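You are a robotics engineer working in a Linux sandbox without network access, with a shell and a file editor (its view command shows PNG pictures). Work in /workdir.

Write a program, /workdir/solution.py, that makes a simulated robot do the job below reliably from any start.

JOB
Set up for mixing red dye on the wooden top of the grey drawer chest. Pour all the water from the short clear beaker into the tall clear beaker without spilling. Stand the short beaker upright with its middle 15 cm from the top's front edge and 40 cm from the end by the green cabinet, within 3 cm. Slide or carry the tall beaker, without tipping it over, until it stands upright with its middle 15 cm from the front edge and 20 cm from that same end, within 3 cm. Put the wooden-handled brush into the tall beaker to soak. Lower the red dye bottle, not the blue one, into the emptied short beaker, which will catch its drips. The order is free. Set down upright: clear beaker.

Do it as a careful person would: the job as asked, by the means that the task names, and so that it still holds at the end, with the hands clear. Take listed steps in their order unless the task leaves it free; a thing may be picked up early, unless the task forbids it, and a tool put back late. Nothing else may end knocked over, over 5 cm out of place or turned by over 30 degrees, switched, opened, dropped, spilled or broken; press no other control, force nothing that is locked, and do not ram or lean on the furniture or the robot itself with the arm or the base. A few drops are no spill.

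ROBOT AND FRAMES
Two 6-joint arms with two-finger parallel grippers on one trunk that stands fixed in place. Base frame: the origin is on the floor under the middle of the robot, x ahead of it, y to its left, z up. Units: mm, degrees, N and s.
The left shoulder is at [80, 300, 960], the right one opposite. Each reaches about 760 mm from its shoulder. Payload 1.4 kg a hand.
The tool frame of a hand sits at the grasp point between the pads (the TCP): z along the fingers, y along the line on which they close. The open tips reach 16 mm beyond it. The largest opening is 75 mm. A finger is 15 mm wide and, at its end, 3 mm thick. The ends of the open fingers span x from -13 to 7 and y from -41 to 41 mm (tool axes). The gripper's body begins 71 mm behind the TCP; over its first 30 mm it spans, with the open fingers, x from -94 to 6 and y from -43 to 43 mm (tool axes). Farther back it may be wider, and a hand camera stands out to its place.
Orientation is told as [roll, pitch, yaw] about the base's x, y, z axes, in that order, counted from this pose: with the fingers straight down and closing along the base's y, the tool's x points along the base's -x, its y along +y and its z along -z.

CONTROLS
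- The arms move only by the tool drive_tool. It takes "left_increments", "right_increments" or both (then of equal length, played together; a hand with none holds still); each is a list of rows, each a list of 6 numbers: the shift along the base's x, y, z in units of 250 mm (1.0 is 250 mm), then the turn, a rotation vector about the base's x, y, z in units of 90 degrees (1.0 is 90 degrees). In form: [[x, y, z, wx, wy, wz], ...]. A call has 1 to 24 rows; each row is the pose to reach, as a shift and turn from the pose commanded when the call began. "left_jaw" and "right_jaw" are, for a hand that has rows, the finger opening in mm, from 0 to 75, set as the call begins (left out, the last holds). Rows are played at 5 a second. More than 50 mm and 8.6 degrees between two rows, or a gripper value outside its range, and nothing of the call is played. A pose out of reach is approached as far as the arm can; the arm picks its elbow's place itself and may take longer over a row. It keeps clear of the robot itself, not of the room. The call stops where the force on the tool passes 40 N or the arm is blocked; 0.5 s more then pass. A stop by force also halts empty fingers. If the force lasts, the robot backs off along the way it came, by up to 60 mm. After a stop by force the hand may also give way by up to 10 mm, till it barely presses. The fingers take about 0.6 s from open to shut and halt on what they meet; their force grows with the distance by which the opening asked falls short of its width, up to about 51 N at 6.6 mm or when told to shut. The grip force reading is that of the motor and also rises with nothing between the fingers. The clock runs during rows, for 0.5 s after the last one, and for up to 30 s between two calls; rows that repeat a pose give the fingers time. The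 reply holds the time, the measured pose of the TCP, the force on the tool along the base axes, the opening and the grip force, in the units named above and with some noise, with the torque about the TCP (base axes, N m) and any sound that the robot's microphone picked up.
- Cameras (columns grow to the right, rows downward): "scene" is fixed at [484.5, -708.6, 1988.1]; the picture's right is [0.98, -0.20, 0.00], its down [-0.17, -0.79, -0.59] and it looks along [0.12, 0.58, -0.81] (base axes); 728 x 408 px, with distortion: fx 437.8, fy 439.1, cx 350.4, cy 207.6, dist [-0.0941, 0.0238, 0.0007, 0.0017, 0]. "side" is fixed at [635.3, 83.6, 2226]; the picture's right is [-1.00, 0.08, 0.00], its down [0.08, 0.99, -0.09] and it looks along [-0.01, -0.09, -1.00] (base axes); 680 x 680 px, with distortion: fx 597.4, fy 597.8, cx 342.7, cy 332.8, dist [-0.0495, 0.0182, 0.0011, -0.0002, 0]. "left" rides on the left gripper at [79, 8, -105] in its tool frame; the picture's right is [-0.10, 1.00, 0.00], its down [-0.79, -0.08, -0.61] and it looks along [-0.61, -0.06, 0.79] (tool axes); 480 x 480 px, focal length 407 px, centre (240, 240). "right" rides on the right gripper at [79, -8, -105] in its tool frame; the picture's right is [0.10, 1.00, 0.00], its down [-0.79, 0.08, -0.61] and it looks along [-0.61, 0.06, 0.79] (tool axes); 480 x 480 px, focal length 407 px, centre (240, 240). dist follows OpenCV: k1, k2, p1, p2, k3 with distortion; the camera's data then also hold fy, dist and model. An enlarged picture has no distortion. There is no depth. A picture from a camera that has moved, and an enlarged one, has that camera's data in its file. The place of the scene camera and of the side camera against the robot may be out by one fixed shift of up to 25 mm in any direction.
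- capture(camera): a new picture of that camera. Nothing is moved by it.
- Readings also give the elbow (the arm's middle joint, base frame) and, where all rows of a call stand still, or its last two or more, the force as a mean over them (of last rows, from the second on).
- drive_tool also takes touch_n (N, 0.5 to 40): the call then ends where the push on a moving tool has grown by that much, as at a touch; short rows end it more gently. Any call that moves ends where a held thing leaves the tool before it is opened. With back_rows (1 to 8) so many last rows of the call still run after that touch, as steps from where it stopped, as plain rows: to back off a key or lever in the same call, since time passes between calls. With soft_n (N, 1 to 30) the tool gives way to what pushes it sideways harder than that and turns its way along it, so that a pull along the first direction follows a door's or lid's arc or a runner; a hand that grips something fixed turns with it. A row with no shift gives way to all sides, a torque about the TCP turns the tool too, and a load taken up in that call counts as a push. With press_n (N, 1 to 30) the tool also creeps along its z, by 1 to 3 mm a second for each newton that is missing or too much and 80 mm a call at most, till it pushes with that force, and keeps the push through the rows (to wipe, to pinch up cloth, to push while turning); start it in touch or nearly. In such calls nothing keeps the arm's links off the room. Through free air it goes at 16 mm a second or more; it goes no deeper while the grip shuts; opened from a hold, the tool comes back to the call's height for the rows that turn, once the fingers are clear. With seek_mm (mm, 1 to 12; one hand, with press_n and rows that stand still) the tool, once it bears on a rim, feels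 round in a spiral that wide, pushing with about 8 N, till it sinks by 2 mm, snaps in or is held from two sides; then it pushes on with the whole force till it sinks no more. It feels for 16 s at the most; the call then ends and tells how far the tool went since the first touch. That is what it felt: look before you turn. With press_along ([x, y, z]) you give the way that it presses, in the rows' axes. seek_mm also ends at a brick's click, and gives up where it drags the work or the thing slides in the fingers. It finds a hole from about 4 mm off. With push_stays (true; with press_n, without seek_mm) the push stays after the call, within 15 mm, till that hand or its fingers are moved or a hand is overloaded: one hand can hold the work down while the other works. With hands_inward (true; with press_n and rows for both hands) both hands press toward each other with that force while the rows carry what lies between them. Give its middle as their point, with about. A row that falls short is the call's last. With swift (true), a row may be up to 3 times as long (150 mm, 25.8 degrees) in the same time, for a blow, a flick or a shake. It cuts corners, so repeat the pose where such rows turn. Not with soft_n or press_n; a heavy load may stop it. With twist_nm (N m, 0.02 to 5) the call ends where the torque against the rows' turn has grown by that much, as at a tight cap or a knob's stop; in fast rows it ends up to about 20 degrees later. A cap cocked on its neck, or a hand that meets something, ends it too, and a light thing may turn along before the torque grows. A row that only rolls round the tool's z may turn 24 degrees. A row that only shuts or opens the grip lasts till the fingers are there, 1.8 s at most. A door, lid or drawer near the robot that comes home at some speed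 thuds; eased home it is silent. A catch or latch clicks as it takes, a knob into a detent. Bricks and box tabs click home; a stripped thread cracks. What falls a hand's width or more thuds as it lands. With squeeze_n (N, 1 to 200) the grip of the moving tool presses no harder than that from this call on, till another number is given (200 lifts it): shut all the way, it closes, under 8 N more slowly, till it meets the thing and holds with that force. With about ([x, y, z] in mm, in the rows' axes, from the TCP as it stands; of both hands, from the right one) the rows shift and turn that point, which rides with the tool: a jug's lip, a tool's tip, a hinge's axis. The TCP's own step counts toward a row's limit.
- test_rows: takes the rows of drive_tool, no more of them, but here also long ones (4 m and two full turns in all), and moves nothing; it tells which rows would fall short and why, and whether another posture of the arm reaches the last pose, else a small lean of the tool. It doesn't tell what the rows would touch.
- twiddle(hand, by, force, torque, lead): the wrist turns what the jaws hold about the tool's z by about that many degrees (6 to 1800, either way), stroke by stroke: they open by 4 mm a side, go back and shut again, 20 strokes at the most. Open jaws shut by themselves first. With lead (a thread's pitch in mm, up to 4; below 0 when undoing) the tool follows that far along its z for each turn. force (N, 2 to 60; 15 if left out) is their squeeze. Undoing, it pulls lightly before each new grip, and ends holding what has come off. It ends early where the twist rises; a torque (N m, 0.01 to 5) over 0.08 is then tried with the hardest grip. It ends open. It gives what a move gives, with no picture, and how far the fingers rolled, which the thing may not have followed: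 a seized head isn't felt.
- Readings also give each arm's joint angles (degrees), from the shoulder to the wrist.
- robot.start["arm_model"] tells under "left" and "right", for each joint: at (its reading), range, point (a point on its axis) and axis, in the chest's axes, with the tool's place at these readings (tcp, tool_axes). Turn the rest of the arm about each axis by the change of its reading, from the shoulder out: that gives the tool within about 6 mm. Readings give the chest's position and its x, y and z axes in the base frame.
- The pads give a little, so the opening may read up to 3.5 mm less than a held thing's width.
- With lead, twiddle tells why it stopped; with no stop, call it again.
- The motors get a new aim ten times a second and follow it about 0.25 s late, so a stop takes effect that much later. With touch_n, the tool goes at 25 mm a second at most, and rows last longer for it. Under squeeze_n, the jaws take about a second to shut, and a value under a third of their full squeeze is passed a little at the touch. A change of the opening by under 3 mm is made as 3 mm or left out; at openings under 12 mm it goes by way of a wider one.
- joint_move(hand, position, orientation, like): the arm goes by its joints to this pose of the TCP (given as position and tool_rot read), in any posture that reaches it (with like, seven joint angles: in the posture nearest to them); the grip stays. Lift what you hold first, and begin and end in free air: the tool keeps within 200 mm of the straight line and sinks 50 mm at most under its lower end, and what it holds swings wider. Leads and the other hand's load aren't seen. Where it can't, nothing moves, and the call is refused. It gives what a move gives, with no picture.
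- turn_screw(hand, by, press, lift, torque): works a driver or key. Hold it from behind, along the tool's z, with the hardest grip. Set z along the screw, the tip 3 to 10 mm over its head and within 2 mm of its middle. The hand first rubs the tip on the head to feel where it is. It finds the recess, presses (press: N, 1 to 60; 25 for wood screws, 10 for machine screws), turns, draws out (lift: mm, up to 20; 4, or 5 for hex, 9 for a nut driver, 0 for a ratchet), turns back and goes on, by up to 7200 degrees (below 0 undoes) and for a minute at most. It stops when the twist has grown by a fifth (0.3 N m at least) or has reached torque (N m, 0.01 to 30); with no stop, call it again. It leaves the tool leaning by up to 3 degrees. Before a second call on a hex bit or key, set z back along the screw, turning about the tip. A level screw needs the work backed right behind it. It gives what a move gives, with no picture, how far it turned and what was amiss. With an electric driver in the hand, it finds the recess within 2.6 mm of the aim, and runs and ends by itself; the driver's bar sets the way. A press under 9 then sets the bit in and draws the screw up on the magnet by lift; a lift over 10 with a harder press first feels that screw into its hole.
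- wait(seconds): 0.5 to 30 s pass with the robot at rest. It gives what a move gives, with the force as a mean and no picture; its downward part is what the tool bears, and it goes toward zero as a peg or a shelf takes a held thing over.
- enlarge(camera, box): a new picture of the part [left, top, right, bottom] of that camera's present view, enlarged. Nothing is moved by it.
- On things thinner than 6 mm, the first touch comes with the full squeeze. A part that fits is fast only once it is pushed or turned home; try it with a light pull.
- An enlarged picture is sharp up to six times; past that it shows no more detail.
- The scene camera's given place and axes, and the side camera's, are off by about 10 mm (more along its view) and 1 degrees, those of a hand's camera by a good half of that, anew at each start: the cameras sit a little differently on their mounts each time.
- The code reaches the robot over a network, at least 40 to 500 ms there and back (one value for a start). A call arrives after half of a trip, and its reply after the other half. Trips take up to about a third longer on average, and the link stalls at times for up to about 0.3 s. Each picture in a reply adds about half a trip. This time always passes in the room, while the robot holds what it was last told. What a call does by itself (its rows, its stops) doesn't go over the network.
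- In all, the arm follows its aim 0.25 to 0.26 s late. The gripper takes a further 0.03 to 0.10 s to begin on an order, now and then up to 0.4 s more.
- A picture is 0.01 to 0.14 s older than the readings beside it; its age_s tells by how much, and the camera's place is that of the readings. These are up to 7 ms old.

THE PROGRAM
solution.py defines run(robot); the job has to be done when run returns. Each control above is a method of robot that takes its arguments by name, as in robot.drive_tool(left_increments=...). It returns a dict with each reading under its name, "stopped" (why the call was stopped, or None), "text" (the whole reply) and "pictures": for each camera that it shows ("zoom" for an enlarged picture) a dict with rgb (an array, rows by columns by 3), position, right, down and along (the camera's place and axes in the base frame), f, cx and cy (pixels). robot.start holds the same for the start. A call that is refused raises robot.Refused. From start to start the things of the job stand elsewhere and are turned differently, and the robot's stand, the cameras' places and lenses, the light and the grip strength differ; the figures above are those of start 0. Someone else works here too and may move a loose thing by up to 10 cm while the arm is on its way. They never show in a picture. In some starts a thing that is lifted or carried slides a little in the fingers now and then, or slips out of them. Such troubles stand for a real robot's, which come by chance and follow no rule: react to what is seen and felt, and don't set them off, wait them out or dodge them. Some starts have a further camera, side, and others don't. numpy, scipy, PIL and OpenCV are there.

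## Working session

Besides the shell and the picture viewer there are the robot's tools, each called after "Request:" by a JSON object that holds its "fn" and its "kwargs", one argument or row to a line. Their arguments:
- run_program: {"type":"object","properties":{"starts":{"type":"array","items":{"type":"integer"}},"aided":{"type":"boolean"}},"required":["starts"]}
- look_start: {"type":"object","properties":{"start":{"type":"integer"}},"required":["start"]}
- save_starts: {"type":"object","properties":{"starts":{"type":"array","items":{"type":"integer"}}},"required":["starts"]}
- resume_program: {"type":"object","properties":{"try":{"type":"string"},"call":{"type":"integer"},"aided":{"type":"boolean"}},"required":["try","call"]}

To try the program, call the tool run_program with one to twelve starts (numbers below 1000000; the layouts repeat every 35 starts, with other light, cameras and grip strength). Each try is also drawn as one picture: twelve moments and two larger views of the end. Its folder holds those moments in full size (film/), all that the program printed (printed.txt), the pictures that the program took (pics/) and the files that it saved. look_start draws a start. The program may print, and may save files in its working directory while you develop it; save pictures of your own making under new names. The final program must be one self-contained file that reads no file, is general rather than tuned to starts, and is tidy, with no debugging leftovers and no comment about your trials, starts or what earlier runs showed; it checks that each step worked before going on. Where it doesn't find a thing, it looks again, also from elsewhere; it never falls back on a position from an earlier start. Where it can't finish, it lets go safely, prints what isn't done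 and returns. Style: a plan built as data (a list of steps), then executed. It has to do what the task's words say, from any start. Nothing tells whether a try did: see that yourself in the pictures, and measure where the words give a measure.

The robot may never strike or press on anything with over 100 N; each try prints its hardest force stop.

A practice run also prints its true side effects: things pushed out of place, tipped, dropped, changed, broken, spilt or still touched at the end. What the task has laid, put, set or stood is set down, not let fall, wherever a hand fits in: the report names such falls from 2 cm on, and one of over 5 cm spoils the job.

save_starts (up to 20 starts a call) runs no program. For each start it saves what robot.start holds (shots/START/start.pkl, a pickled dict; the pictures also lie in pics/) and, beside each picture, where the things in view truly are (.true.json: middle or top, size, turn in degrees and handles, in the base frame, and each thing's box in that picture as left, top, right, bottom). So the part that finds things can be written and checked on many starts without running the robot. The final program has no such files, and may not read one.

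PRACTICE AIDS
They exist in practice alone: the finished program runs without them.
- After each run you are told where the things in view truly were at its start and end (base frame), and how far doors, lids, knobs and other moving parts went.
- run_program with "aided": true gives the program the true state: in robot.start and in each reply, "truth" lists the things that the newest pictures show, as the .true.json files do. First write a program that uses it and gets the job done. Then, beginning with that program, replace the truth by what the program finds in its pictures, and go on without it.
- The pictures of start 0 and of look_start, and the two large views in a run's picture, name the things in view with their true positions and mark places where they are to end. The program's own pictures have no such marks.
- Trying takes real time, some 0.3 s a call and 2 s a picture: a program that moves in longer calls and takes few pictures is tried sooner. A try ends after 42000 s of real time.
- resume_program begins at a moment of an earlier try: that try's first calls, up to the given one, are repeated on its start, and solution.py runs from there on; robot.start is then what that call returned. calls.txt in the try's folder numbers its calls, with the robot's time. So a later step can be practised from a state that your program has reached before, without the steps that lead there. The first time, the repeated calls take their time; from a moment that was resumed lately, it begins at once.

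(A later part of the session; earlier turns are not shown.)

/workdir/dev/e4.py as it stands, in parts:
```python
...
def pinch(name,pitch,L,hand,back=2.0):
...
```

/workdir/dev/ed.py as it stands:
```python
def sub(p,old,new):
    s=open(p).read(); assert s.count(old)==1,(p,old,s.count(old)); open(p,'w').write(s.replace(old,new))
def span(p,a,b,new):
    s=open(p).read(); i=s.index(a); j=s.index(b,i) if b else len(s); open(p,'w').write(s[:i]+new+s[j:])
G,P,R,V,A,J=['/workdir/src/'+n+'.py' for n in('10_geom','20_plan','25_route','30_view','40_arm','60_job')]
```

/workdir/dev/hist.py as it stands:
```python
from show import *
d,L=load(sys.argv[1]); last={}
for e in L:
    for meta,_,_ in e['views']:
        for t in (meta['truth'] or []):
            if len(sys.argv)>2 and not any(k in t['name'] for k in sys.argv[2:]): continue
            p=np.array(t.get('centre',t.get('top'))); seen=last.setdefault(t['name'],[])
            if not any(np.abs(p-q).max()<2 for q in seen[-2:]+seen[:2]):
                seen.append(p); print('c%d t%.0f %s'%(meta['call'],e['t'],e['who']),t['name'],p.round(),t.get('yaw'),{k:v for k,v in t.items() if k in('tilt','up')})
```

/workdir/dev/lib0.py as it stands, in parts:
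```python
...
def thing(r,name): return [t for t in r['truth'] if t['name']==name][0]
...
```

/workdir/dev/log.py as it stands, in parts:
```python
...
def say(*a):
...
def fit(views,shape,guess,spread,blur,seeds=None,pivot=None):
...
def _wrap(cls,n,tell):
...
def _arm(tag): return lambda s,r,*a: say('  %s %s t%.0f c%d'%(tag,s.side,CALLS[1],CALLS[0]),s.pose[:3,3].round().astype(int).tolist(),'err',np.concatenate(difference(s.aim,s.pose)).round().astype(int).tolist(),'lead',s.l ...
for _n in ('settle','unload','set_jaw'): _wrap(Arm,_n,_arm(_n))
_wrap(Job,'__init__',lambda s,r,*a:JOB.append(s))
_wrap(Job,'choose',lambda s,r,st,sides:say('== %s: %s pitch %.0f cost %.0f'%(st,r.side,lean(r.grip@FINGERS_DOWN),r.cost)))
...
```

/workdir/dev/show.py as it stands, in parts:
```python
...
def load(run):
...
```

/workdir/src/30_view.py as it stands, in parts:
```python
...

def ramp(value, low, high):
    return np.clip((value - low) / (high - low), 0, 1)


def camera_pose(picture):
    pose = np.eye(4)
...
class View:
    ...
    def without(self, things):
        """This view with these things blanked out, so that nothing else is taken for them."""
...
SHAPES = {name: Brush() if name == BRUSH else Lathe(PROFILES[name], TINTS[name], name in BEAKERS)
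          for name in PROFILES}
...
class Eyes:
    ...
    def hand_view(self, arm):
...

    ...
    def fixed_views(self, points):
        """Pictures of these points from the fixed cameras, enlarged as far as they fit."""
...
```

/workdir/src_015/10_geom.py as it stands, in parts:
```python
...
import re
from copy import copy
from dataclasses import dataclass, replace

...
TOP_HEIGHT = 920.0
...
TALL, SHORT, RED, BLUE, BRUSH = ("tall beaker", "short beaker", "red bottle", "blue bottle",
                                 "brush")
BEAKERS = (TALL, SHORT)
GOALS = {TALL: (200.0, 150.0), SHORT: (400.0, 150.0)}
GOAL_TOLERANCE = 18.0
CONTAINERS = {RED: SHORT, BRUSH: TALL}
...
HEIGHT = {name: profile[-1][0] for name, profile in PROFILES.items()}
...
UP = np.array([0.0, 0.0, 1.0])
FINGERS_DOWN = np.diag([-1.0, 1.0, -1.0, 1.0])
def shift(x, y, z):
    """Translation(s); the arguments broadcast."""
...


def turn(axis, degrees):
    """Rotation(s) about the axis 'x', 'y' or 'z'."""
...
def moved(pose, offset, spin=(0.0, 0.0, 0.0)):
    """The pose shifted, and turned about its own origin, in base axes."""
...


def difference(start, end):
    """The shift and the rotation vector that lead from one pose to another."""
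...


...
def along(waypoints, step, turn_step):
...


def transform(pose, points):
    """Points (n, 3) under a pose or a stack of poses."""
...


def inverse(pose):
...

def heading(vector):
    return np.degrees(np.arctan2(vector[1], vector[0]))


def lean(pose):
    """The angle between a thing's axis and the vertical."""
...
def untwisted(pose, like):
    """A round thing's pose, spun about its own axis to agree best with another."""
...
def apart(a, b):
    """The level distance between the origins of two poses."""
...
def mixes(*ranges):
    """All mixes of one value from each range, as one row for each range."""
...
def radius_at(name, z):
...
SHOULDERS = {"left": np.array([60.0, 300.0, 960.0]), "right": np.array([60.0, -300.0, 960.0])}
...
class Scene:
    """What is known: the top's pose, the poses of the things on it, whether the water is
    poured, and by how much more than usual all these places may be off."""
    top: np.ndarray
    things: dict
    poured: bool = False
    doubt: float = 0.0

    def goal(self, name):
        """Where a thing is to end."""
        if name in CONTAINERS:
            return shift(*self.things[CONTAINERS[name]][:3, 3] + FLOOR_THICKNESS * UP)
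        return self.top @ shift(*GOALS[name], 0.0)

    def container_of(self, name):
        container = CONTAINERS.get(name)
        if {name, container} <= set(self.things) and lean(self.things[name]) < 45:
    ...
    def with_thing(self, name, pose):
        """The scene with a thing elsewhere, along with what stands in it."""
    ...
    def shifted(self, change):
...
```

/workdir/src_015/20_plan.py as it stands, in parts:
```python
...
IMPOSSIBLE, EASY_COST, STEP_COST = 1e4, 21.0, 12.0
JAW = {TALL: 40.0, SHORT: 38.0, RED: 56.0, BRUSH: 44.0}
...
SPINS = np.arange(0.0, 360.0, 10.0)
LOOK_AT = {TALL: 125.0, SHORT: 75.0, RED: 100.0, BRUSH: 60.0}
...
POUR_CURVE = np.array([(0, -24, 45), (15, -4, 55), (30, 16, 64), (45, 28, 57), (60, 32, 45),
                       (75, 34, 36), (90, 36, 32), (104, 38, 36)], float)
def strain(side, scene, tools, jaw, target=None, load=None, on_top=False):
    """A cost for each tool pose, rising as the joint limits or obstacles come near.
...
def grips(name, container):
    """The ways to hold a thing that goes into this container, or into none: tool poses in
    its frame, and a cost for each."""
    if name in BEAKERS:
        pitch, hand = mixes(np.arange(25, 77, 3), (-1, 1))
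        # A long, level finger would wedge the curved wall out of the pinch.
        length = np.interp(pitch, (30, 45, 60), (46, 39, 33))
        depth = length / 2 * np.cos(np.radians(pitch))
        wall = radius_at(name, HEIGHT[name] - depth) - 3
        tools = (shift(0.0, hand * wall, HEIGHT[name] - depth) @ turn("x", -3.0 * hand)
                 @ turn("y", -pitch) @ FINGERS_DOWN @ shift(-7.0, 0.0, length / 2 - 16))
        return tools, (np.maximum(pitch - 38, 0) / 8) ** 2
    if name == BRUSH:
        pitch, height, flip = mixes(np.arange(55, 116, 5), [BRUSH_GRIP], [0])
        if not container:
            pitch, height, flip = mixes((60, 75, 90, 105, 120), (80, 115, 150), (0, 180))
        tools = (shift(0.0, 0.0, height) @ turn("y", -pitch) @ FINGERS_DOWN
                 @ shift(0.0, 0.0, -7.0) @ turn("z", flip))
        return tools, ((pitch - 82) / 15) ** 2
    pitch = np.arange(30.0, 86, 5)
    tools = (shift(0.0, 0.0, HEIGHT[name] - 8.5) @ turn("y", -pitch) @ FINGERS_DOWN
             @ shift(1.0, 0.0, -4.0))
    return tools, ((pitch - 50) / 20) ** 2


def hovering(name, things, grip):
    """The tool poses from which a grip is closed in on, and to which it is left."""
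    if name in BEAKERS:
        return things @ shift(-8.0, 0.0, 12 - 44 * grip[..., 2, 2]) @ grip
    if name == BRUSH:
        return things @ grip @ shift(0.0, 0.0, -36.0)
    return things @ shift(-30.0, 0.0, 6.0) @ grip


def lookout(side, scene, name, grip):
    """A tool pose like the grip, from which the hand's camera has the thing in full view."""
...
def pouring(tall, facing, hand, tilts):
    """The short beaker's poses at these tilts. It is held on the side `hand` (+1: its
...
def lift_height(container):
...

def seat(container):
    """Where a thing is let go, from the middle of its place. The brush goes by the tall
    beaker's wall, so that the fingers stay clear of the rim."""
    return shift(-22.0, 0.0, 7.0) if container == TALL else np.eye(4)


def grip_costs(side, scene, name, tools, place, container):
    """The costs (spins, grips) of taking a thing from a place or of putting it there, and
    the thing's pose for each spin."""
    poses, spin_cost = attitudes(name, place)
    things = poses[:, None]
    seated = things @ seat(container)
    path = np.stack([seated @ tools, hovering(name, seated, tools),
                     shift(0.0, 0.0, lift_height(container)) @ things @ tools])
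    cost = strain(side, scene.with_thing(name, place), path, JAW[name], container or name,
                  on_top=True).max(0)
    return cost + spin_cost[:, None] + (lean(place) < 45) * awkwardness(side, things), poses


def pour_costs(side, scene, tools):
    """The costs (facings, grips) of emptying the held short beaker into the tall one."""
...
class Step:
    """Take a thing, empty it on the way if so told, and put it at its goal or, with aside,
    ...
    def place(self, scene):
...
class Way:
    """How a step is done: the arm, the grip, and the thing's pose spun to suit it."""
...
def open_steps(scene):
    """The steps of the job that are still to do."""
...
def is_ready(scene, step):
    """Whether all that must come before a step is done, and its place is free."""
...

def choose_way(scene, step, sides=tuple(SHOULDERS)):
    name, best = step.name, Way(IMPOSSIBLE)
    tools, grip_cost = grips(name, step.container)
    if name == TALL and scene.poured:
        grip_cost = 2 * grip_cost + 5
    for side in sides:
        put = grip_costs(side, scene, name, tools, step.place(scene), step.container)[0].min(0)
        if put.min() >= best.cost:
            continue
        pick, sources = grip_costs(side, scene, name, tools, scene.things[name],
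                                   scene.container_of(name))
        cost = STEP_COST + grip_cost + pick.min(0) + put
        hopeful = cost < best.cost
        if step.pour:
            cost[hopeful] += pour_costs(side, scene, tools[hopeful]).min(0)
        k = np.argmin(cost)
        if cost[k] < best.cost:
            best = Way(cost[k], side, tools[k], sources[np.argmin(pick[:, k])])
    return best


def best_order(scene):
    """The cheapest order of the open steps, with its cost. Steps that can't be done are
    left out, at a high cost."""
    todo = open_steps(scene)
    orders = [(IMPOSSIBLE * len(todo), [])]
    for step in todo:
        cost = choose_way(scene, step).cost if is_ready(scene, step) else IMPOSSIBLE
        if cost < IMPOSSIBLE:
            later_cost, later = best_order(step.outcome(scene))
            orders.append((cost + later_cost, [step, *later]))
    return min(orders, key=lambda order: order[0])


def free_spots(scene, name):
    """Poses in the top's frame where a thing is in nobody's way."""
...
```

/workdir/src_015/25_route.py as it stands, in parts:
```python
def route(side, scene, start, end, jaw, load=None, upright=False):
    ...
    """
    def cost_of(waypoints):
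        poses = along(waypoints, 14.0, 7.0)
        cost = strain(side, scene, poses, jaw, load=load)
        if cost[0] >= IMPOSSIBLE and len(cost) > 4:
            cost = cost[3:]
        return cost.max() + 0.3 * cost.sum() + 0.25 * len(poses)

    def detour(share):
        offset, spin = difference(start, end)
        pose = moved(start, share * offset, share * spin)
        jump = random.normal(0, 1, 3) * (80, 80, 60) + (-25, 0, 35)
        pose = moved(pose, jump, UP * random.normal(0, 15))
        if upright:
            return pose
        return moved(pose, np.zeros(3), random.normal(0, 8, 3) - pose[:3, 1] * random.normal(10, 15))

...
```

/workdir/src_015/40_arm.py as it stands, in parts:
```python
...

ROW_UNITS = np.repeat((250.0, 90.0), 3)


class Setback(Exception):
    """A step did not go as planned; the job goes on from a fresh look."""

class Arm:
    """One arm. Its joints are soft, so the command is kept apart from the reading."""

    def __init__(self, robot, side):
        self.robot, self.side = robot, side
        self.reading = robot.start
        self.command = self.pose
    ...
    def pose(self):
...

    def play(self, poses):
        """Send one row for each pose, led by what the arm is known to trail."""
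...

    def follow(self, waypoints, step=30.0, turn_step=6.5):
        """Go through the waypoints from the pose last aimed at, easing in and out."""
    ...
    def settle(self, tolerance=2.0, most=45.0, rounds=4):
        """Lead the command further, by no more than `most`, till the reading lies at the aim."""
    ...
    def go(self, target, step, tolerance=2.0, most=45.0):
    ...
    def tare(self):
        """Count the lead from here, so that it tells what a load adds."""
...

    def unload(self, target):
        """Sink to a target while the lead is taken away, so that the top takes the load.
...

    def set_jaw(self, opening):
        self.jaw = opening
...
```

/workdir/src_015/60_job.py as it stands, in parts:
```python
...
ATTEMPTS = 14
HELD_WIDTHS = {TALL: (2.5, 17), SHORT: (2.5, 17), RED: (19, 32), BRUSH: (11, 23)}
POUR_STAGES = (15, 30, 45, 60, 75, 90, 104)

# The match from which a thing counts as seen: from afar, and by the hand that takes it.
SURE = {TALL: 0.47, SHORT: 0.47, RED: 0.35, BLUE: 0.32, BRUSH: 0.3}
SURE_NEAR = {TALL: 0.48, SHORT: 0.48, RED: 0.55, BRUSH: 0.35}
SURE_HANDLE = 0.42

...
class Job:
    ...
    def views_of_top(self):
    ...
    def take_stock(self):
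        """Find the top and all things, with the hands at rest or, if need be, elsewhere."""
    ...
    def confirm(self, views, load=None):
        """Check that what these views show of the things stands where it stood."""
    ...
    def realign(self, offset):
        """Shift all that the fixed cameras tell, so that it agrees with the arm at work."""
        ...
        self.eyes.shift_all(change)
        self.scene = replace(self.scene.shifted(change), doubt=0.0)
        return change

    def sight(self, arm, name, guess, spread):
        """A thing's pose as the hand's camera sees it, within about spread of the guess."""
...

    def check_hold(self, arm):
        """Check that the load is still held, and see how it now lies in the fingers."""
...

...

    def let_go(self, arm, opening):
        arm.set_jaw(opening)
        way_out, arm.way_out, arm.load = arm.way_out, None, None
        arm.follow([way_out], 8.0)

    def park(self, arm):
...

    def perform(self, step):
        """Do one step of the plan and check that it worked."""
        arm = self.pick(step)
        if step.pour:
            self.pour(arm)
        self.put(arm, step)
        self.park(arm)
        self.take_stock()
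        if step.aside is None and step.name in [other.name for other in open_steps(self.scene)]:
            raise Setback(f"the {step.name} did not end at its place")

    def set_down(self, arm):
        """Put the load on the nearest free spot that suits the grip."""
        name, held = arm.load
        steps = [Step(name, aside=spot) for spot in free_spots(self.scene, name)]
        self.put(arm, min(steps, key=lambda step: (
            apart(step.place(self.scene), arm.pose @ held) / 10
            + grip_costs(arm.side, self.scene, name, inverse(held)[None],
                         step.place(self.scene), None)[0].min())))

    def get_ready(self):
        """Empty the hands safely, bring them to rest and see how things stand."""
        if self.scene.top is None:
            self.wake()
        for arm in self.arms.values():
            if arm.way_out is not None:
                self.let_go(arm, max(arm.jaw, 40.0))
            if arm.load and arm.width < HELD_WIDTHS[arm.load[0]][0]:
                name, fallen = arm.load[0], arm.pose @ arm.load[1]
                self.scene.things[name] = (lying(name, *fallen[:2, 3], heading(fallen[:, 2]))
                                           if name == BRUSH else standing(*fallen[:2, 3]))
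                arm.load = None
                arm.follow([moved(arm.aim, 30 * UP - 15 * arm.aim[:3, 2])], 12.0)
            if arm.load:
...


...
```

View /workdir/v/show.png

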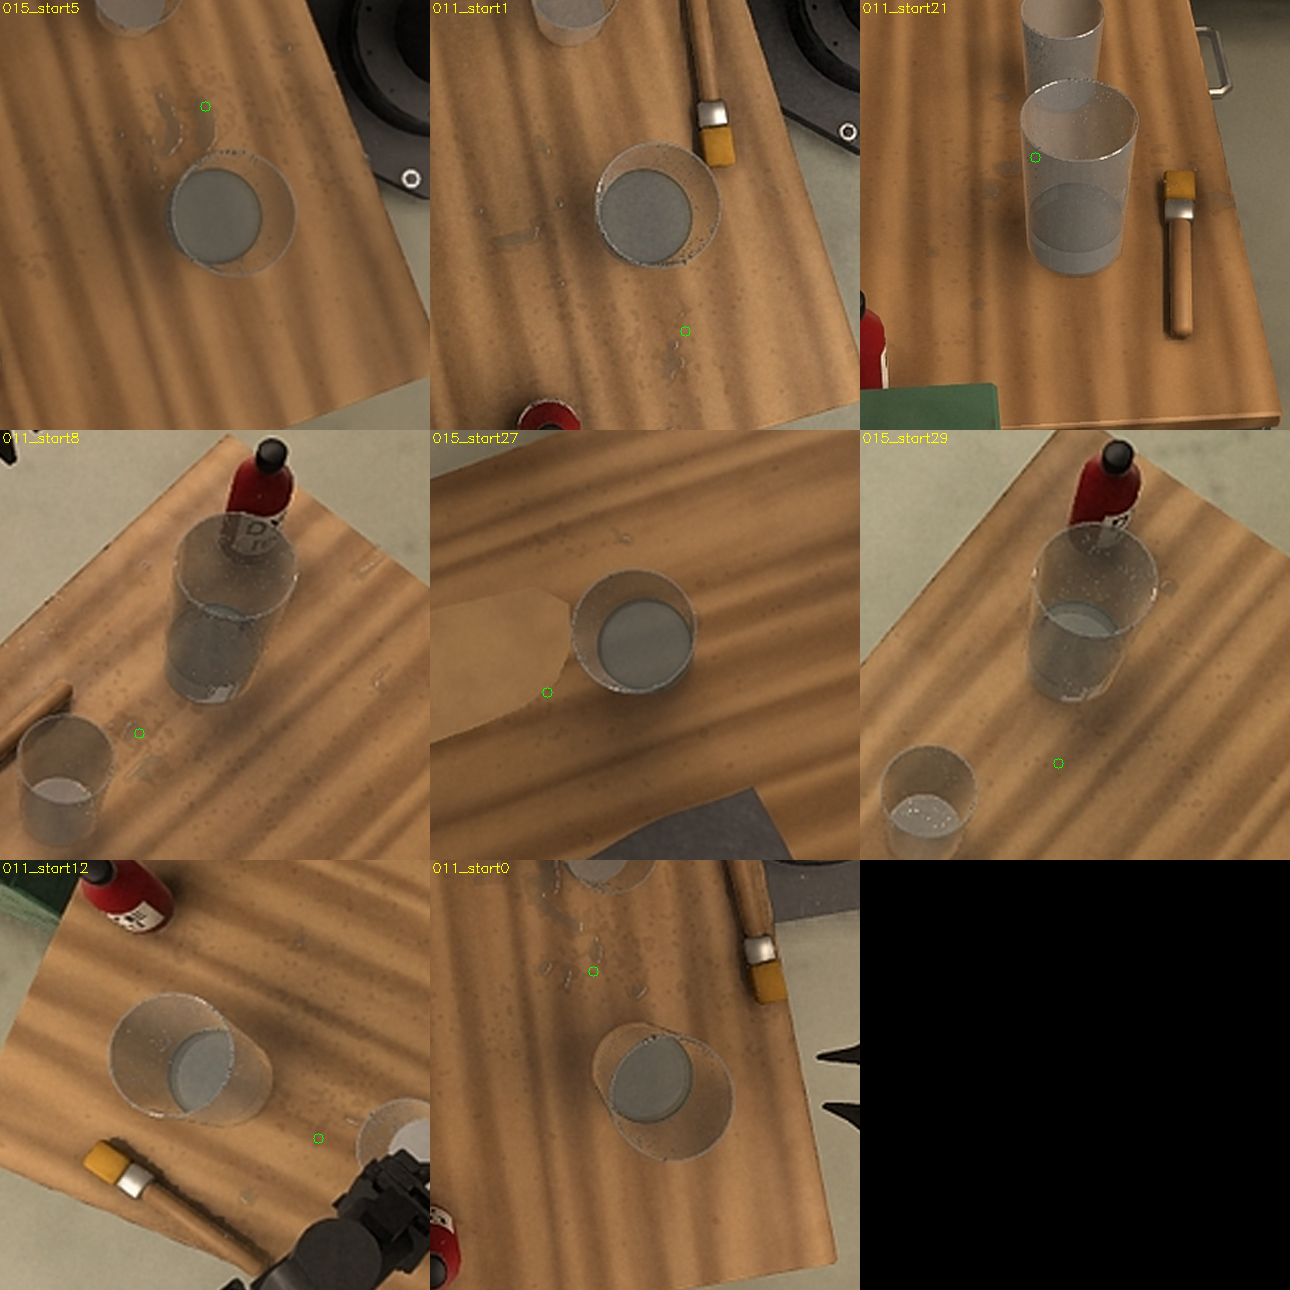

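```bash
cd /workdir/dev; export OMP_NUM_THREADS=1; python3 - <<'E'
from ed import *
# ---- geometry
sub(G,'''    """What is known: the top's pose, the poses of the things on it, whether the water is
    poured, and by how much more than usual all these places may be off."""''','''    """What is known: the top's pose, the poses of the things on it, whether the water is
    poured, by how much more than usual all these places may be off, and the grips that
    came to nothing, as (side, tool pose)."""''')
sub(G,"    doubt: float = 0.0\n","    doubt: float = 0.0\n    failures: tuple = ()\n")
sub(G,"GOAL_TOLERANCE = 18.0","GOAL_TOLERANCE = 20.0")
# ---- planning
span(P,"        pitch, hand = mixes(np.arange(25, 77, 3)","        return tools, (np.max",'''        pitch, hand = mixes([*range(25, 70, 3), *range(70, 79, 2)], (-1, 1))
        # A long, level finger would wedge the curved wall out of the pinch. At the edge of
        # reach the wall is pinched short of its side, which swings the beaker nearer.
        length = np.interp(pitch, (30, 45, 60), (46, 39, 33))
        depth = length / 2 * np.cos(np.radians(pitch))
        early = np.interp(pitch, (70, 78), (0, 20))
        wall = np.sqrt((radius_at(name, HEIGHT[name] - depth) - 3) ** 2 - early ** 2)
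        tools = (shift(-9 - early, hand * wall, HEIGHT[name] - depth) @ turn("x", -3.0 * hand)
                 @ turn("y", -pitch) @ FINGERS_DOWN @ shift(-7.0, 0.0, length / 2 - 16))
''')
sub(P,"        return things @ grip @ shift(0.0, 0.0, -36.0)","        return shift(0.0, 0.0, 12.0) @ things @ grip @ shift(0.0, 0.0, -30.0)")
span(P,"def seat(container)","def grip_costs","")
sub(P,'''    seated = things @ seat(container)
    path = np.stack([seated @ tools, hovering(name, seated, tools),''','''    path = np.stack([things @ tools, hovering(name, things, tools),''')
span(P,"def choose_way","def best_order",'''def likeness(poses, other):
    """1 for equal poses, falling off as they differ by 30 mm or 12 degrees."""
    change = poses - other
    return np.exp(-(change[..., :3, 3] ** 2).sum(-1) / 30 ** 2
                  - (change[..., :3, :3] ** 2).sum((-1, -2)) / (2 * np.radians(12) ** 2))


def choose_way(scene, step, sides=tuple(SHOULDERS)):
    """The way with the least strain. It leaves room for the load to turn in the fingers,
    and keeps away from grips that came to nothing."""
    name, best = step.name, Way(IMPOSSIBLE)
    tools, grip_cost = grips(name, step.container)
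    if step.pour or name == TALL and scene.poured:
        grip_cost = 2 * grip_cost + 5 * (name == TALL)
    neighbours = likeness(tools, tools[:, None]) ** 2
    for side in sides:
        put = grip_costs(side, scene, name, tools, step.place(scene), step.container)[0].min(0)
        if put.min() >= best.cost:
            continue
        pick, sources = grip_costs(side, scene, name, tools, scene.things[name],
                                   scene.container_of(name))
        pick += sum(14 * likeness(sources[:, None] @ tools, tool)
                    for failed_side, tool in scene.failures if failed_side == side)
        cost = STEP_COST + grip_cost + pick.min(0)
        if step.pour:
            hopeful = cost + put < best.cost
            cost[hopeful] += pour_costs(side, scene, tools[hopeful]).min(0)
        cost += put + (neighbours * np.minimum(put, 12)).max(1)
        k = np.argmin(cost)
        if cost[k] < best.cost:
            best = Way(cost[k], side, tools[k], sources[np.argmin(pick[:, k])])
    return best


''')
# ---- route
span(R,"    def cost_of","    def detour",'''    def cost_of(waypoints):
        poses = along(waypoints, 14.0, 7.0)
        cost = strain(side, scene, poses, jaw, load=load)
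        for cramped in ends[strain(side, scene, ends, jaw, load=load) >= IMPOSSIBLE]:
            cost[np.linalg.norm((poses - cramped)[:, :3, 3], axis=1) < 45] = 0
        return cost.max() + 0.3 * cost.sum() + 0.25 * len(poses)

''')
# ---- arm
span(A,"    def unload","    def set_jaw",'''    def sink(self, height):
        """Go down by steps until the load, about that far above its ground, holds the hand
        up. Gives what is left of the height."""
        stuck = 0.0
        while height > -25 and stuck < np.interp(height, (0, 25), (7, 22)):
            step, before = np.clip(height / 4, 5, 12), self.pose[2, 3]
            self.follow([moved(self.aim, -step * UP)], 10.0)
            sunk = before - self.pose[2, 3]
            height, stuck = height - sunk, max(stuck + step - 1.8 * sunk, 0)
        return height

''')
E
sed -n 1,20p ../src/25_route.py; grep -v "^      \|handle" ../runs/015_start9/log.txt | cut -c1-170 | sed -n 7,40p
```

```text
def route(side, scene, start, end, jaw, load=None, upright=False):
    """Waypoints from start to end that keep clear of everything, or None.

    Straight and raised ways are tried along with random detours. With upright, the tool
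    turns about the vertical only.
    """
    def cost_of(waypoints):
        poses = along(waypoints, 14.0, 7.0)
        cost = strain(side, scene, poses, jaw, load=load)
        for cramped in ends[strain(side, scene, ends, jaw, load=load) >= IMPOSSIBLE]:
            cost[np.linalg.norm((poses - cramped)[:, :3, 3], axis=1) < 45] = 0
        return cost.max() + 0.3 * cost.sum() + 0.25 * len(poses)

    def detour(share):
        offset, spin = difference(start, end)
        pose = moved(start, share * offset, share * spin)
        jump = random.normal(0, 1, 3) * (80, 80, 60) + (-25, 0, 35)
        pose = moved(pose, jump, UP * random.normal(0, 15))
    4 find_top top m 0.78/1.00 [80.7, 441.0, 15.5, -0.3, -0.1, 46.9]
    5 find_top top m 0.77/1.00 [0.0, -0.0, -0.3, -0.0, -0.0, -0.0]
Plan: set the brush aside; stand the tall beaker at its place; pour the water and stand the short beaker at its place; put the red bottle into the short beaker; put the b
== set the brush aside: left pitch 90 cost 16
    16 sight brush m 0.78/0.84 [-4.0, 0.4, -3.1, -0.6, 0.4, 0.2]
  realign [-3.9  0.4]
== set the brush aside: left pitch 90 cost 16
  settle left t40 c19 [533, 261, 966] err [0, 1, -1, 0, 0, 0] lead [2, 1, -4, 0, 0, 0] w 44.0
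    17 sight brush m 0.65/0.89 [-0.5, -2.8, -1.3, 0.6, -0.5, 0.8]
  settle left t48 c25 [540, 259, 939] err [2, 2, 8, 0, 0, 0] lead [0, -1, -15, -1, 2, 0] w 44.0
  set_jaw left t50 c26 [535, 258, 937] err [-3, 1, 6, 0, 1, 0] lead [0, 0, 0, 0, 0, 0] w 17.1
  settle left t55 c29 [539, 257, 969] err [0, 0, 3, 0, -1, 0] lead [1, 2, 24, 1, -4, 0] w 17.1
    18 check_hold brush m 0.69/0.45 [-0.8, -2.3, 2.3, 5.5, 3.5, 0.6]
  hold: lean 85.1 w 17.1 tcp in thing [-5.7 -0.4 82.9] err [0, 0, 3, 0, -1, 0]
Setback: the left arm finds no free way
  settle left t69 c36 [568, 212, 968] err [1, -1, 0, 0, 0, 0] lead [2, 0, 13, 2, -1, 1] w 17.1
    23 check_hold brush m 0.62/0.50 [0.4, -2.5, 1.4, 1.1, 0.7, 0.2]
  hold: lean 88.7 w 17.1 tcp in thing [-4.4 -0.4 85.4] err [1, -1, 0, 0, 0, 0]
    24 check_load brush m 0.67/1.21 [2.3, 9.1, -5.1, -5.4, 0.0, -3.6]
  realign [-1.7 -9.3]
  settle left t74 c40 [566, 205, 968] err [1, -1, 1, 0, 0, 0] lead [2, 0, 13, 2, -1, 1] w 17.1
  settle left t79 c43 [564, 206, 948] err [-1, 0, 1, 0, 0, 0] lead [0, 1, 25, 2, -2, 0] w 17.1
  unload left t83 c45 [566, 207, 939] err [0, 0, 1, 0, 0, 0] lead [0, 0, 0, 0, 0, 0] w 17.1
  set_jaw left t85 c46 [575, 210, 944] err [10, 3, 6, -1, -2, 0] lead [0, 0, 0, 0, 0, 0] w 43.8
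Plan: stand the tall beaker at its place; pour the water and stand the short beaker at its place; put the red bottle into the short beaker; put the brush into the tall be
== stand the tall beaker at its place: left pitch 76 cost 44
    39 sight tall beaker m 0.76/0.61 [11.5, 8.4, -2.4, -2.5, -0.8, 0.0]
  realign [10.7 10.6]
Setback: no way to stand the tall beaker at its place
Not done: stand the tall beaker at its place; pour the water and stand the short beaker at its place; put the red bottle into the short beaker; put the brush into the tal
END {'short': [418.0, 265.0], 'tall ': [681.0, 286.0], 'red b': [281.0, 410.0], 'blue ': [195.0, 430.0], 'brush': [692.0, 51.0]} [59, 117.0]
```

```bash
cd /workdir/dev; export OMP_NUM_THREADS=1; cat > ../src/25_route.py <<'E'


def route(side, scene, start, end, jaw, load=None):
    """Waypoints from start to end that keep clear of everything, or None.

    Straight and raised ways are tried along with random detours. A load is kept low, and a
    beaker turns about the vertical only.
    """
    def cost_of(waypoints):
        poses = along(waypoints, 14.0, 7.0)
        cost = strain(side, scene, poses, jaw, load=load)
        cost[:3 * cramped[0]] = cost[::-1][:3 * cramped[1]] = 0
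        heights = (poses @ load[1])[:, 2, 3] - TOP_HEIGHT if load else np.zeros(len(poses))
        return cost.max() + (0.3 * cost + 0.25 + 0.5 * ramp(heights, 50, 100)).sum()

    def part_way(share):
        offset, spin = difference(start, end)
        return moved(start, share * offset, share * spin)

    def detour(share):
        jump = random.normal((-25, 0, 35), (80, 80, 60))
        pose = moved(part_way(share), jump, UP * random.normal(0, 15))
        nod = random.normal(0, 8, 3) - pose[:3, 1] * random.normal(10, 15)
        return moved(pose, np.zeros(3), nod * free_axes)

    random = np.random.default_rng(0)
    free_axes = UP if load and load[0] in BEAKERS else np.ones(3)
    cramped = strain(side, scene, np.stack([start, end]), jaw, load=load) >= IMPOSSIBLE
    long_way_round = moved(part_way(0.5), np.zeros(3), 180 * UP)
    ways = [[start, end]] + [
        [start, *(moved(pose, UP * max(height - pose[2, 3], 0)) for pose in through), end]
        for through in ([start, end], [start, long_way_round, end])
        for height in range(990, 1280, 30)]
    best = min(ways, key=cost_of)
    least = cost_of(best)
    for attempt in range(1500):
        if attempt > 250 and least < IMPOSSIBLE:
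            break
        if attempt % 2 and len(best) > 2:
            way = list(best)
            k = random.integers(1, len(way) - 1)
            way[k] = moved(way[k], random.normal(0, 20, 3), random.normal(0, 5, 3) * free_axes)
        else:
            shares = np.sort(random.uniform(0, 1, random.integers(1, 4)))
            way = [start, *map(detour, shares), end]
        cost = cost_of(way)
        if cost < least:
            best, least = way, cost
    return best if least < IMPOSSIBLE else None
E
python3 - <<'E'
from ed import *
r='''def ramp(value, low, high):
    return np.clip((value - low) / (high - low), 0, 1)


'''
sub(V,r,''); sub(G,"def heading(vector):",r+"def heading(vector):")
sub(A,'''class Arm:''','''class NoWay(Setback):
    """A move was not begun, for want of reach or room."""


class Arm:''')
sub(J,"POUR_STAGES = (15, 30, 45, 60, 75, 90, 104)\n",'''
# In the tool frame, as shifts and turns: how far a load may slide between the pads, and how
# far it may hang from where the readings put it.
SLIDE = {TALL: (7, 1.5, 7, 2.5, 6, 2.5), SHORT: (7, 1.5, 7, 2.5, 6, 2.5),
         RED: (4, 1.5, 4, 1.5, 6, 1.5)}
SAG = {**dict.fromkeys(SLIDE, (8, 8, 8, 2.5, 3.5, 2.5)), BRUSH: (8, 8, 8, 3, 9, 3)}
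''')
sub(J,'''# The match from which a thing counts as seen: from afar, and by the hand that takes it.''','''# The match from which a thing counts as seen: from afar, by the hand that takes it, and
# from afar while it is held.''')
sub(J,"SURE_HANDLE =","SURE_HELD = {TALL: 0.38, SHORT: 0.38, RED: 0.3, BRUSH: 0.36}\nSURE_HANDLE =")
span(J,"    def check_hold","    def let_go",'''    def find_load(self, arm, views, spread, sure):
        """The load's pose in these views, be it turned far in the fingers; None if unseen."""
        name, expected = arm.load[0], arm.pose @ arm.load[1]
        for wider in (1, (1.5, 1, 1.5, 1, 3, 1)):
            sighting = fit(views, SHAPES[name], expected, np.multiply(spread[name], wider), 5.0,
                           pivot=arm.pose)
            if sighting.match > sure[name] and sighting.in_sight > 0.15:
                return untwisted(sighting.pose, expected)
        return None

    def check_hold(self, arm):
        """Check that the load is still held, and see how it now lies in the fingers. Of the
        brush the hand's camera sees too little for that."""
        name = arm.load[0]
        if not arm.holds(name):
            raise Setback(f"the {name} is not in the fingers")
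        if name in SLIDE:
            pose = self.find_load(arm, [self.eyes.hand_view(arm)], SLIDE, SURE_NEAR)
            if pose is not None:
                arm.load = name, inverse(arm.pose) @ pose

    def check_load(self, arm):
        """See with the fixed cameras where the load truly hangs among the other things.
        Gives by how much it hangs lower than read."""
        self.check_hold(arm)
        name, held = arm.load
        x, y, z = arm.pose[:3, 3]
        views = self.eyes.fixed_views(
            mixes((x - 170, x + 170), (y - 170, y + 170), (TOP_HEIGHT, z + 20)).T)
        if not views:
            return 0.0
        hanging = self.find_load(arm, views, SAG, SURE_HELD)
        if hanging is None:
            hanging = arm.pose @ held
        self.confirm([view.without({name: hanging}) for view in views], name)
        offset = (arm.pose - hanging @ inverse(held))[:3, 3]
        self.realign(offset)
        arm.load = name, inverse(arm.pose) @ moved(hanging, offset)
        return offset[2]

    # Handling

    def travel(self, arm, target):
        name = arm.load[0] if arm.load else None
        way = route(arm.side, self.scene.without(name), arm.aim, target,
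                    arm.width if name else arm.jaw, arm.load)
        if way is None:
            raise NoWay(f"the {arm.side} arm finds no free way")
        arm.follow(way[1:], 18.0 if name else 30.0)

    def choose(self, step, sides):
        way = choose_way(self.scene, step, sides) if is_ready(self.scene, step) else Way(IMPOSSIBLE)
        if way.cost >= IMPOSSIBLE:
            raise NoWay(f"no way to {step}")
        return way

    def look_closer(self, arm, step, way):
        """Look at the thing with the hand that is to take it. Gives the way that then suits."""
        name = step.name
        arm.jaw = JAW[name]
        self.travel(arm, lookout(arm.side, self.scene, name, way.source @ way.grip))
        self.confirm(self.views_of_top())
        seen = self.sight(arm, name, self.scene.things[name], 10 + self.scene.doubt / 2)
        aim = [(0, 0, LOOK_AT[name])]
        self.realign((transform(seen, aim) - transform(self.scene.things[name], aim))[0])
        way = self.choose(step, [arm.side])
        return replace(way, source=seen @ inverse(self.scene.things[name]) @ way.source)

    def pick(self, arm, name, way):
        """Close in on a thing, grip it and lift it."""
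        self.travel(arm, hovering(name, way.source, way.grip))
        arm.settle()
        source = self.sight(arm, name, way.source, 4)
        arm.way_out = hovering(name, source, way.grip)
        arm.follow([arm.way_out, source @ way.grip], 8.0)
        arm.settle(most=12.0)
        arm.tare()
        arm.set_jaw(0.0)
        if not arm.holds(name):
            raise Setback(f"the fingers missed the {name}")
        arm.load, arm.way_out = (name, inverse(way.grip)), None
        arm.go(moved(arm.aim, UP * lift_height(self.scene.container_of(name))), 8.0, 4.0)
        self.check_load(arm)

    def pour(self, arm):
        """Tilt the short beaker over the tall one, stage by stage, until it has run dry."""
        def tools(tilts):
            tall = moved(self.scene.things[TALL], sag * UP)
            return pouring(tall, facing, hand, np.array(tilts, float)) @ inverse(arm.load[1])

        grip = inverse(arm.load[1])
        cost = pour_costs(arm.side, self.scene, grip[None])[:, 0]
        if cost.min() >= IMPOSSIBLE:
            raise NoWay("no way to pour with this grip")
        facing, hand, sag = SPINS[np.argmin(cost)], np.sign(grip[1, 3]), 0.0
        self.travel(arm, tools(0))
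        arm.settle(4.0)
        reached = [0]
        try:
            for tilt in POUR_CURVE[1:, 0]:
                if reached[-1] in (0, 30):
                    sag = self.check_load(arm)
                elif reached[-1] in (60, 90):
                    self.check_hold(arm)
                arm.follow(tools([reached[-1], tilt]), 10.0, 4.0 if tilt <= 30 else 2.2)
                reached.append(tilt)
                arm.settle(3.0, rounds=1)
            self.robot.wait(seconds=3)
            self.check_hold(arm)
            if lean(arm.pose @ arm.load[1]) < 94:
                raise Setback("the short beaker did not tilt far enough to run dry")
            self.scene.poured = True
        finally:
            if arm.holds(SHORT):
                arm.follow(tools(reached[::-1]), 18.0, 5.0)

    def put(self, arm, step):
        """Carry the load over its place, lower it till it stands, let go and back off."""
        def over(height):
            return shift(0.0, 0.0, height) @ step.place(self.scene) @ spin @ inverse(arm.load[1])

        name, place = step.name, step.place(self.scene)
        leans = np.array([0, -4, 4, -8, 8] if lean(place) < 45 else [0])
        cost, poses = grip_costs(arm.side, self.scene, name,
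                                 turn("y", leans) @ inverse(arm.load[1]), place, step.container)
        if cost.min() >= IMPOSSIBLE:
            raise NoWay(f"no way to {step} with this grip")
        i, k = np.unravel_index(np.argmin(cost + leans ** 2 / 2), cost.shape)
        spin = inverse(place) @ poses[i] @ turn("y", leans[k])
        clear = lift_height(step.container)
        self.travel(arm, over(clear + 12))
        arm.go(over(clear + 4), 6.0, 3.0)
        sag = self.check_load(arm)
        arm.go(over(clear - 4 + sag), 6.0)
        if arm.sink(clear - 4) > 40:
            arm.follow([over(clear + 12 + sag)], 8.0)
            raise Setback(f"the {name} met the rim of the {step.container}")
        self.scene = self.scene.with_thing(name, step.place(self.scene))
        arm.way_out = hovering(name, arm.pose @ arm.load[1], inverse(arm.load[1]))
        self.let_go(arm, JAW[name])

''')
sub(J,'''        way_out, arm.way_out, arm.load = arm.way_out, None, None
        arm.follow([way_out], 8.0)''','''        way_out, arm.way_out, arm.load, arm.lead = arm.way_out, None, None, np.zeros(6)
        arm.go(way_out, 8.0, 6.0)''')
span(J,"    def perform","    def get_ready",'''    def perform(self, step):
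        """Do one step of the plan and check that it worked."""
        way = self.choose(step, SHOULDERS)
        arm = self.arms[way.side]
        try:
            way = self.look_closer(arm, step, way)
            self.pick(arm, step.name, way)
            if step.pour:
                self.pour(arm)
            self.put(arm, step)
        except Setback:
            self.scene.failures += ((way.side, way.source @ way.grip),)
            raise
        self.park(arm)
        self.take_stock()
        if step.aside is None and step.name in [other.name for other in open_steps(self.scene)]:
            raise Setback(f"the {step.name} did not end at its place")

    def set_down(self, arm):
        """Put the load on the nearest free spot that suits the grip."""
        def cost(step):
            place = step.place(self.scene)
            costs, _ = grip_costs(arm.side, self.scene, name, inverse(held)[None], place, None)
            return apart(place, arm.pose @ held) / 10 + costs.min()

        name, held = arm.load
        steps = [Step(name, aside=spot) for spot in free_spots(self.scene, name)]
        for step in sorted(steps, key=cost)[:8]:
            with suppress(NoWay):
                return self.put(arm, step)
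        raise NoWay(f"no way to set the {name} down")

''')
sub(J,"if arm.load and arm.width < HELD_WIDTHS[arm.load[0]][0]:","if arm.load and arm.width < HELD_WIDTHS[arm.load[0]][0]:")
sub(J,"HELD_WIDTHS = {TALL: (2.5, 17), SHORT: (2.5, 17), RED: (19, 32), BRUSH: (11, 23)}\n","")
sub(A,"ROW_UNITS = np.repeat((250.0, 90.0), 3)\n","ROW_UNITS = np.repeat((250.0, 90.0), 3)\nHELD_WIDTHS = {TALL: (2.5, 17), SHORT: (2.5, 17), RED: (19, 32), BRUSH: (11, 23)}\n")
sub(A,'''    def play(self''','''    def holds(self, name):
        """Whether the shut fingers stand as far apart as on this thing."""
        return HELD_WIDTHS[name][0] < self.width < HELD_WIDTHS[name][1]

    def play(self''')
sub(J,'''        self.scene = replace(self.scene.shifted(change), doubt=0.0)
        return change
''','''        self.scene = replace(self.scene.shifted(change), doubt=0.0)
''')
sub(G,"from copy import copy\n","from contextlib import suppress\nfrom copy import copy\n")
sub('log.py',"('settle','unload','set_jaw')","('settle','set_jaw')")
sub('log.py',"_wrap(Job,'__init__'","_wrap(Arm,'sink',lambda s,r,h:_arm('sink %.0f->%.0f'%(h,r))(s,r))\n_wrap(Job,'check_load',lambda s,r,a:say('  load: lean %.1f sag %.1f'%(lean(a.pose@a.load[1]),r)))\n_wrap(Job,'__init__'")
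E
grep -h "set_jaw" ../runs/01*/log.txt | grep -o "w [0-2]\..*" | sort | uniq -c; grep -h -B3 "not in the fingers\|left the tool\|missed" ../runs/0*/log.txt | cut -c1-220 | head -40
```

```text
      2 w 0.0
  settle left t36 c24 [591, -74, 1114] err [0, 0, -4, 0, 0, 0] lead [1, -1, 12, -1, -1, 0] w 5.4
    18 check_hold tall beaker m 0.78/0.25 [1.7, -1.2, 0.2, 0.3, -0.1, -0.8]
  hold: lean 3.2 w 5.4 tcp in thing [  1.3 -46.9 150.9] err [0, 0, -4, 0, 0, 0]
   !! [26, 39.2] stopped in row 7 (left hand): the held thing left the tool; the commanded pose is now the measured one ['stopped in row 7 (left hand): the held thing left the tool; the commanded pose is now the measured
Setback: the left arm stopped short: stopped in row 7 (left hand): the held thing left the tool; the commanded pose is now the measured one
--
    66 sight tall beaker m 0.67/0.39 [2.5, -2.8, 5.1, 1.1, 0.0, 0.6]
  settle right t156 c86 [469, -200, 1158] err [-131, -85, 94, -1, 12, -20] lead [39, 26, -28, 0, -5, 9] w 40.0
  set_jaw right t158 c87 [469, -200, 1158] err [-131, -85, 94, -1, 12, -20] lead [0, 0, 0, 0, 0, 0] w 0.0
Setback: the fingers missed the tall beaker
--
    83 sight tall beaker m 0.75/0.34 [1.7, -1.4, 5.7, -0.1, -0.2, -0.0]
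  settle right t199 c109 [508, -174, 1130] err [-92, -59, 65, 0, 7, -11] lead [40, 26, -28, 0, -5, 9] w 40.0
  set_jaw right t201 c110 [508, -174, 1130] err [-92, -59, 65, 0, 7, -11] lead [0, 0, 0, 0, 0, 0] w 0.0
Setback: the fingers missed the tall beaker
--
    103 sight red bottle m 0.88/0.62 [-1.4, 1.1, 0.3, 0.3, -0.5, -0.1]
  settle left t302 c179 [485, 398, 1043] err [0, -1, 1, 0, 0, 0] lead [3, -2, -4, 0, 0, 0] w 56.4
  set_jaw left t304 c180 [486, 398, 1043] err [1, -1, 1, 0, 0, 0] lead [0, 0, 0, 0, 0, 0] w 25.1
   !! [181, 306.6] stopped in row 8 (left hand): the held thing left the tool; the commanded pose is now the measured one ['stopped in row 8 (left hand): the held thing left the tool; the commanded pose is now the measur
Setback: the left arm stopped short: stopped in row 8 (left hand): the held thing left the tool; the commanded pose is now the measured one
--
    153 sight red bottle m 0.92/0.65 [-0.4, 1.8, 1.8, -0.0, -0.6, 0.0]
  settle left t396 c239 [452, 253, 1049] err [2, 0, 1, 0, 0, 0] lead [1, 1, 1, 0, 0, 0] w 56.1
  set_jaw left t398 c240 [452, 252, 1049] err [2, 0, 1, 0, 0, 0] lead [0, 0, 0, 0, 0, 0] w 25.2
   !! [241, 400.7] stopped in row 8 (left hand): the held thing left the tool; the commanded pose is now the measured one ['stopped in row 8 (left hand): the held thing left the tool; the commanded pose is now the measur
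Setback: stopped in row 8 (left hand): the held thing left the tool; the commanded pose is now the measured one
--
    172 sight red bottle m 0.91/0.65 [1.2, 2.3, 4.0, 0.6, -1.1, 0.0]
  settle left t427 c259 [447, 252, 1048] err [0, 0, -1, 0, 0, 0] lead [-2, 0, -3, 0, 1, 0] w 56.5
  set_jaw left t429 c260 [446, 251, 1047] err [-1, 0, -2, 0, 1, 0] lead [0, 0, 0, 0, 0, 0] w 24.8
   !! [261, 431.6] stopped in row 8 (left hand): the held thing left the tool; the commanded pose is now the measured one ['stopped in row 8 (left hand): the held thing left the tool; the commanded pose is now the measur
Setback: stopped in row 8 (left hand): the held thing left the tool; the commanded pose is now the measured one
--
  settle right t120 c63 [628, -203, 1100] err [-1, -1, -4, 0, 1, 0] lead [2, 1, 9, 1, -2, 0] w 3.5
    37 check_hold tall beaker m 0.72/0.29 [9.6, 7.8, 0.6, 2.2, 3.5, -7.2]
  hold: lean 6.1 w 3.5 tcp in thing [-11.8 -48.7 152.1] err [-1, -1, -4, 0, 1, 0]
   !! [65, 123.6] stopped in row 6 (right hand): the held thing left the tool; the commanded pose is now the measured one ['stopped in row 6 (right hand): the held thing left the tool; the commanded pose is now the measu
Setback: stopped in row 6 (right hand): the held thing left the tool; the commanded pose is now the measured one
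```

```bash
cd /workdir/dev; export OMP_NUM_THREADS=1 OPENBLAS_NUM_THREADS=1; for r in 011_start0 011_start1 011_start5 011_start8 011_start12 011_start21 015_start5 015_start9 015_start27 015_start29; do echo "# $r"; python3 hist.py $r | grep -B3 " confirm \| sight " | grep -v "pattern" | cut -c1-100 | tail -6; done
```

```text
# 011_start0
c2 t4 tie_to_fingers dye bottle [706. 471. 985.] 95.0 {'tilt': 0}
c14 t20 confirm felt piece [ 803. -207.  921.] None {}
c25 t36 check_hold measuring beaker [ 626.  -38. 1029.] -155.0 {'tilt': 1}
c28 t42 search measuring beaker [572. -47. 995.] -117.0 {'tilt': 0}
c34 t55 confirm measuring beaker [571.   3. 995.] -116.0 {'tilt': 0}
# 011_start1
c14 t23 confirm felt piece [ 886. -194.  921.] None {}
c15 t23 confirm measuring beaker [676.  -3. 995.] 89.0 {'tilt': 0}
--
c163 t268 check_hold dye bottle [ 559.  119. 1087.] -51.0 {'tilt': 4}
c177 t292 search rinse beaker [563. 109. 970.] -83.0 {'tilt': 0}
c177 t292 search dye bottle [568. 109. 989.] -53.0 {'tilt': 0}
# 011_start5
c19 t37 sight cement brush [521.  38. 928.] -163.0 {'tilt': 0}
c19 t37 sight dye bottle [775. 333. 985.] 96.0 {'tilt': 0}
c42 t78 check_hold cement brush [518.  36. 951.] -164.0 {'tilt': 24}
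c46 t86 check_hold cement brush [438. 259. 959.] -114.0 {'tilt': 1}
c56 t107 search cement brush [291. 321.  12.] 58.0 {'tilt': 90}
c250 t454 confirm findings cabinet laces drawer [676. 763. 981.] None {}
# 011_start8
c2 t4 tie_to_fingers dye bottle [644. 210. 985.] 47.0 {'tilt': 0}
c14 t28 confirm felt piece [ 777. -286.  921.] None {}
c26 t46 check_hold measuring beaker [ 643. -138. 1036.] 98.0 {'tilt': 4}
c30 t54 check_hold measuring beaker [ 426. -106. 1020.] 93.0 {'tilt': 3}
c42 t75 search measuring beaker [ 415. -114.  995.] 93.0 {'tilt': 0}
c45 t81 confirm dye bottle [825. 413. 985.] 83.0 {'tilt': 0}
# 011_start12
c14 t23 confirm felt piece [ 861. -243.  921.] None {}
# 011_start21
--
c83 t158 check_hold rinse beaker [ 515. -337. 1154.] 79.0 {'tilt': 105}
c90 t174 check_hold rinse beaker [ 495. -487.  999.] -112.0 {'tilt': 3}
c102 t198 search rinse beaker [ 488. -476.  970.] -113.0 {'tilt': 0}
c110 t214 sight findings cabinet laces drawer [762. 289. 981.] None {}
c110 t214 sight findings cabinet bobbins drawer [ 762.  289. 1181.] None {}
# 015_start5
# 015_start9
c2 t4 tie_to_fingers dye bottle [554. 674. 985.] -158.0 {'tilt': 0}
c2 t4 tie_to_fingers dye bottle [506. 748. 985.] 136.0 {'tilt': 0}
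c15 t34 confirm felt piece [917. 405. 921.] None {}
# 015_start27
c19 t36 sight dye bottle [794. 209. 985.] 89.0 {'tilt': 0}
--
c121 t218 check_hold measuring beaker [ 592. -307. 1030.] 76.0 {'tilt': 1}
c126 t231 check_hold measuring beaker [ 517.  170. 1017.] 106.0 {'tilt': 2}
c136 t251 search measuring beaker [516. 180. 995.] 107.0 {'tilt': 0}
c145 t268 sight cement brush [ 429. -112.  928.] -100.0 {'tilt': 0}
# 015_start29
c19 t44 sight dye bottle [791. 184. 985.] 92.0 {'tilt': 0}
```

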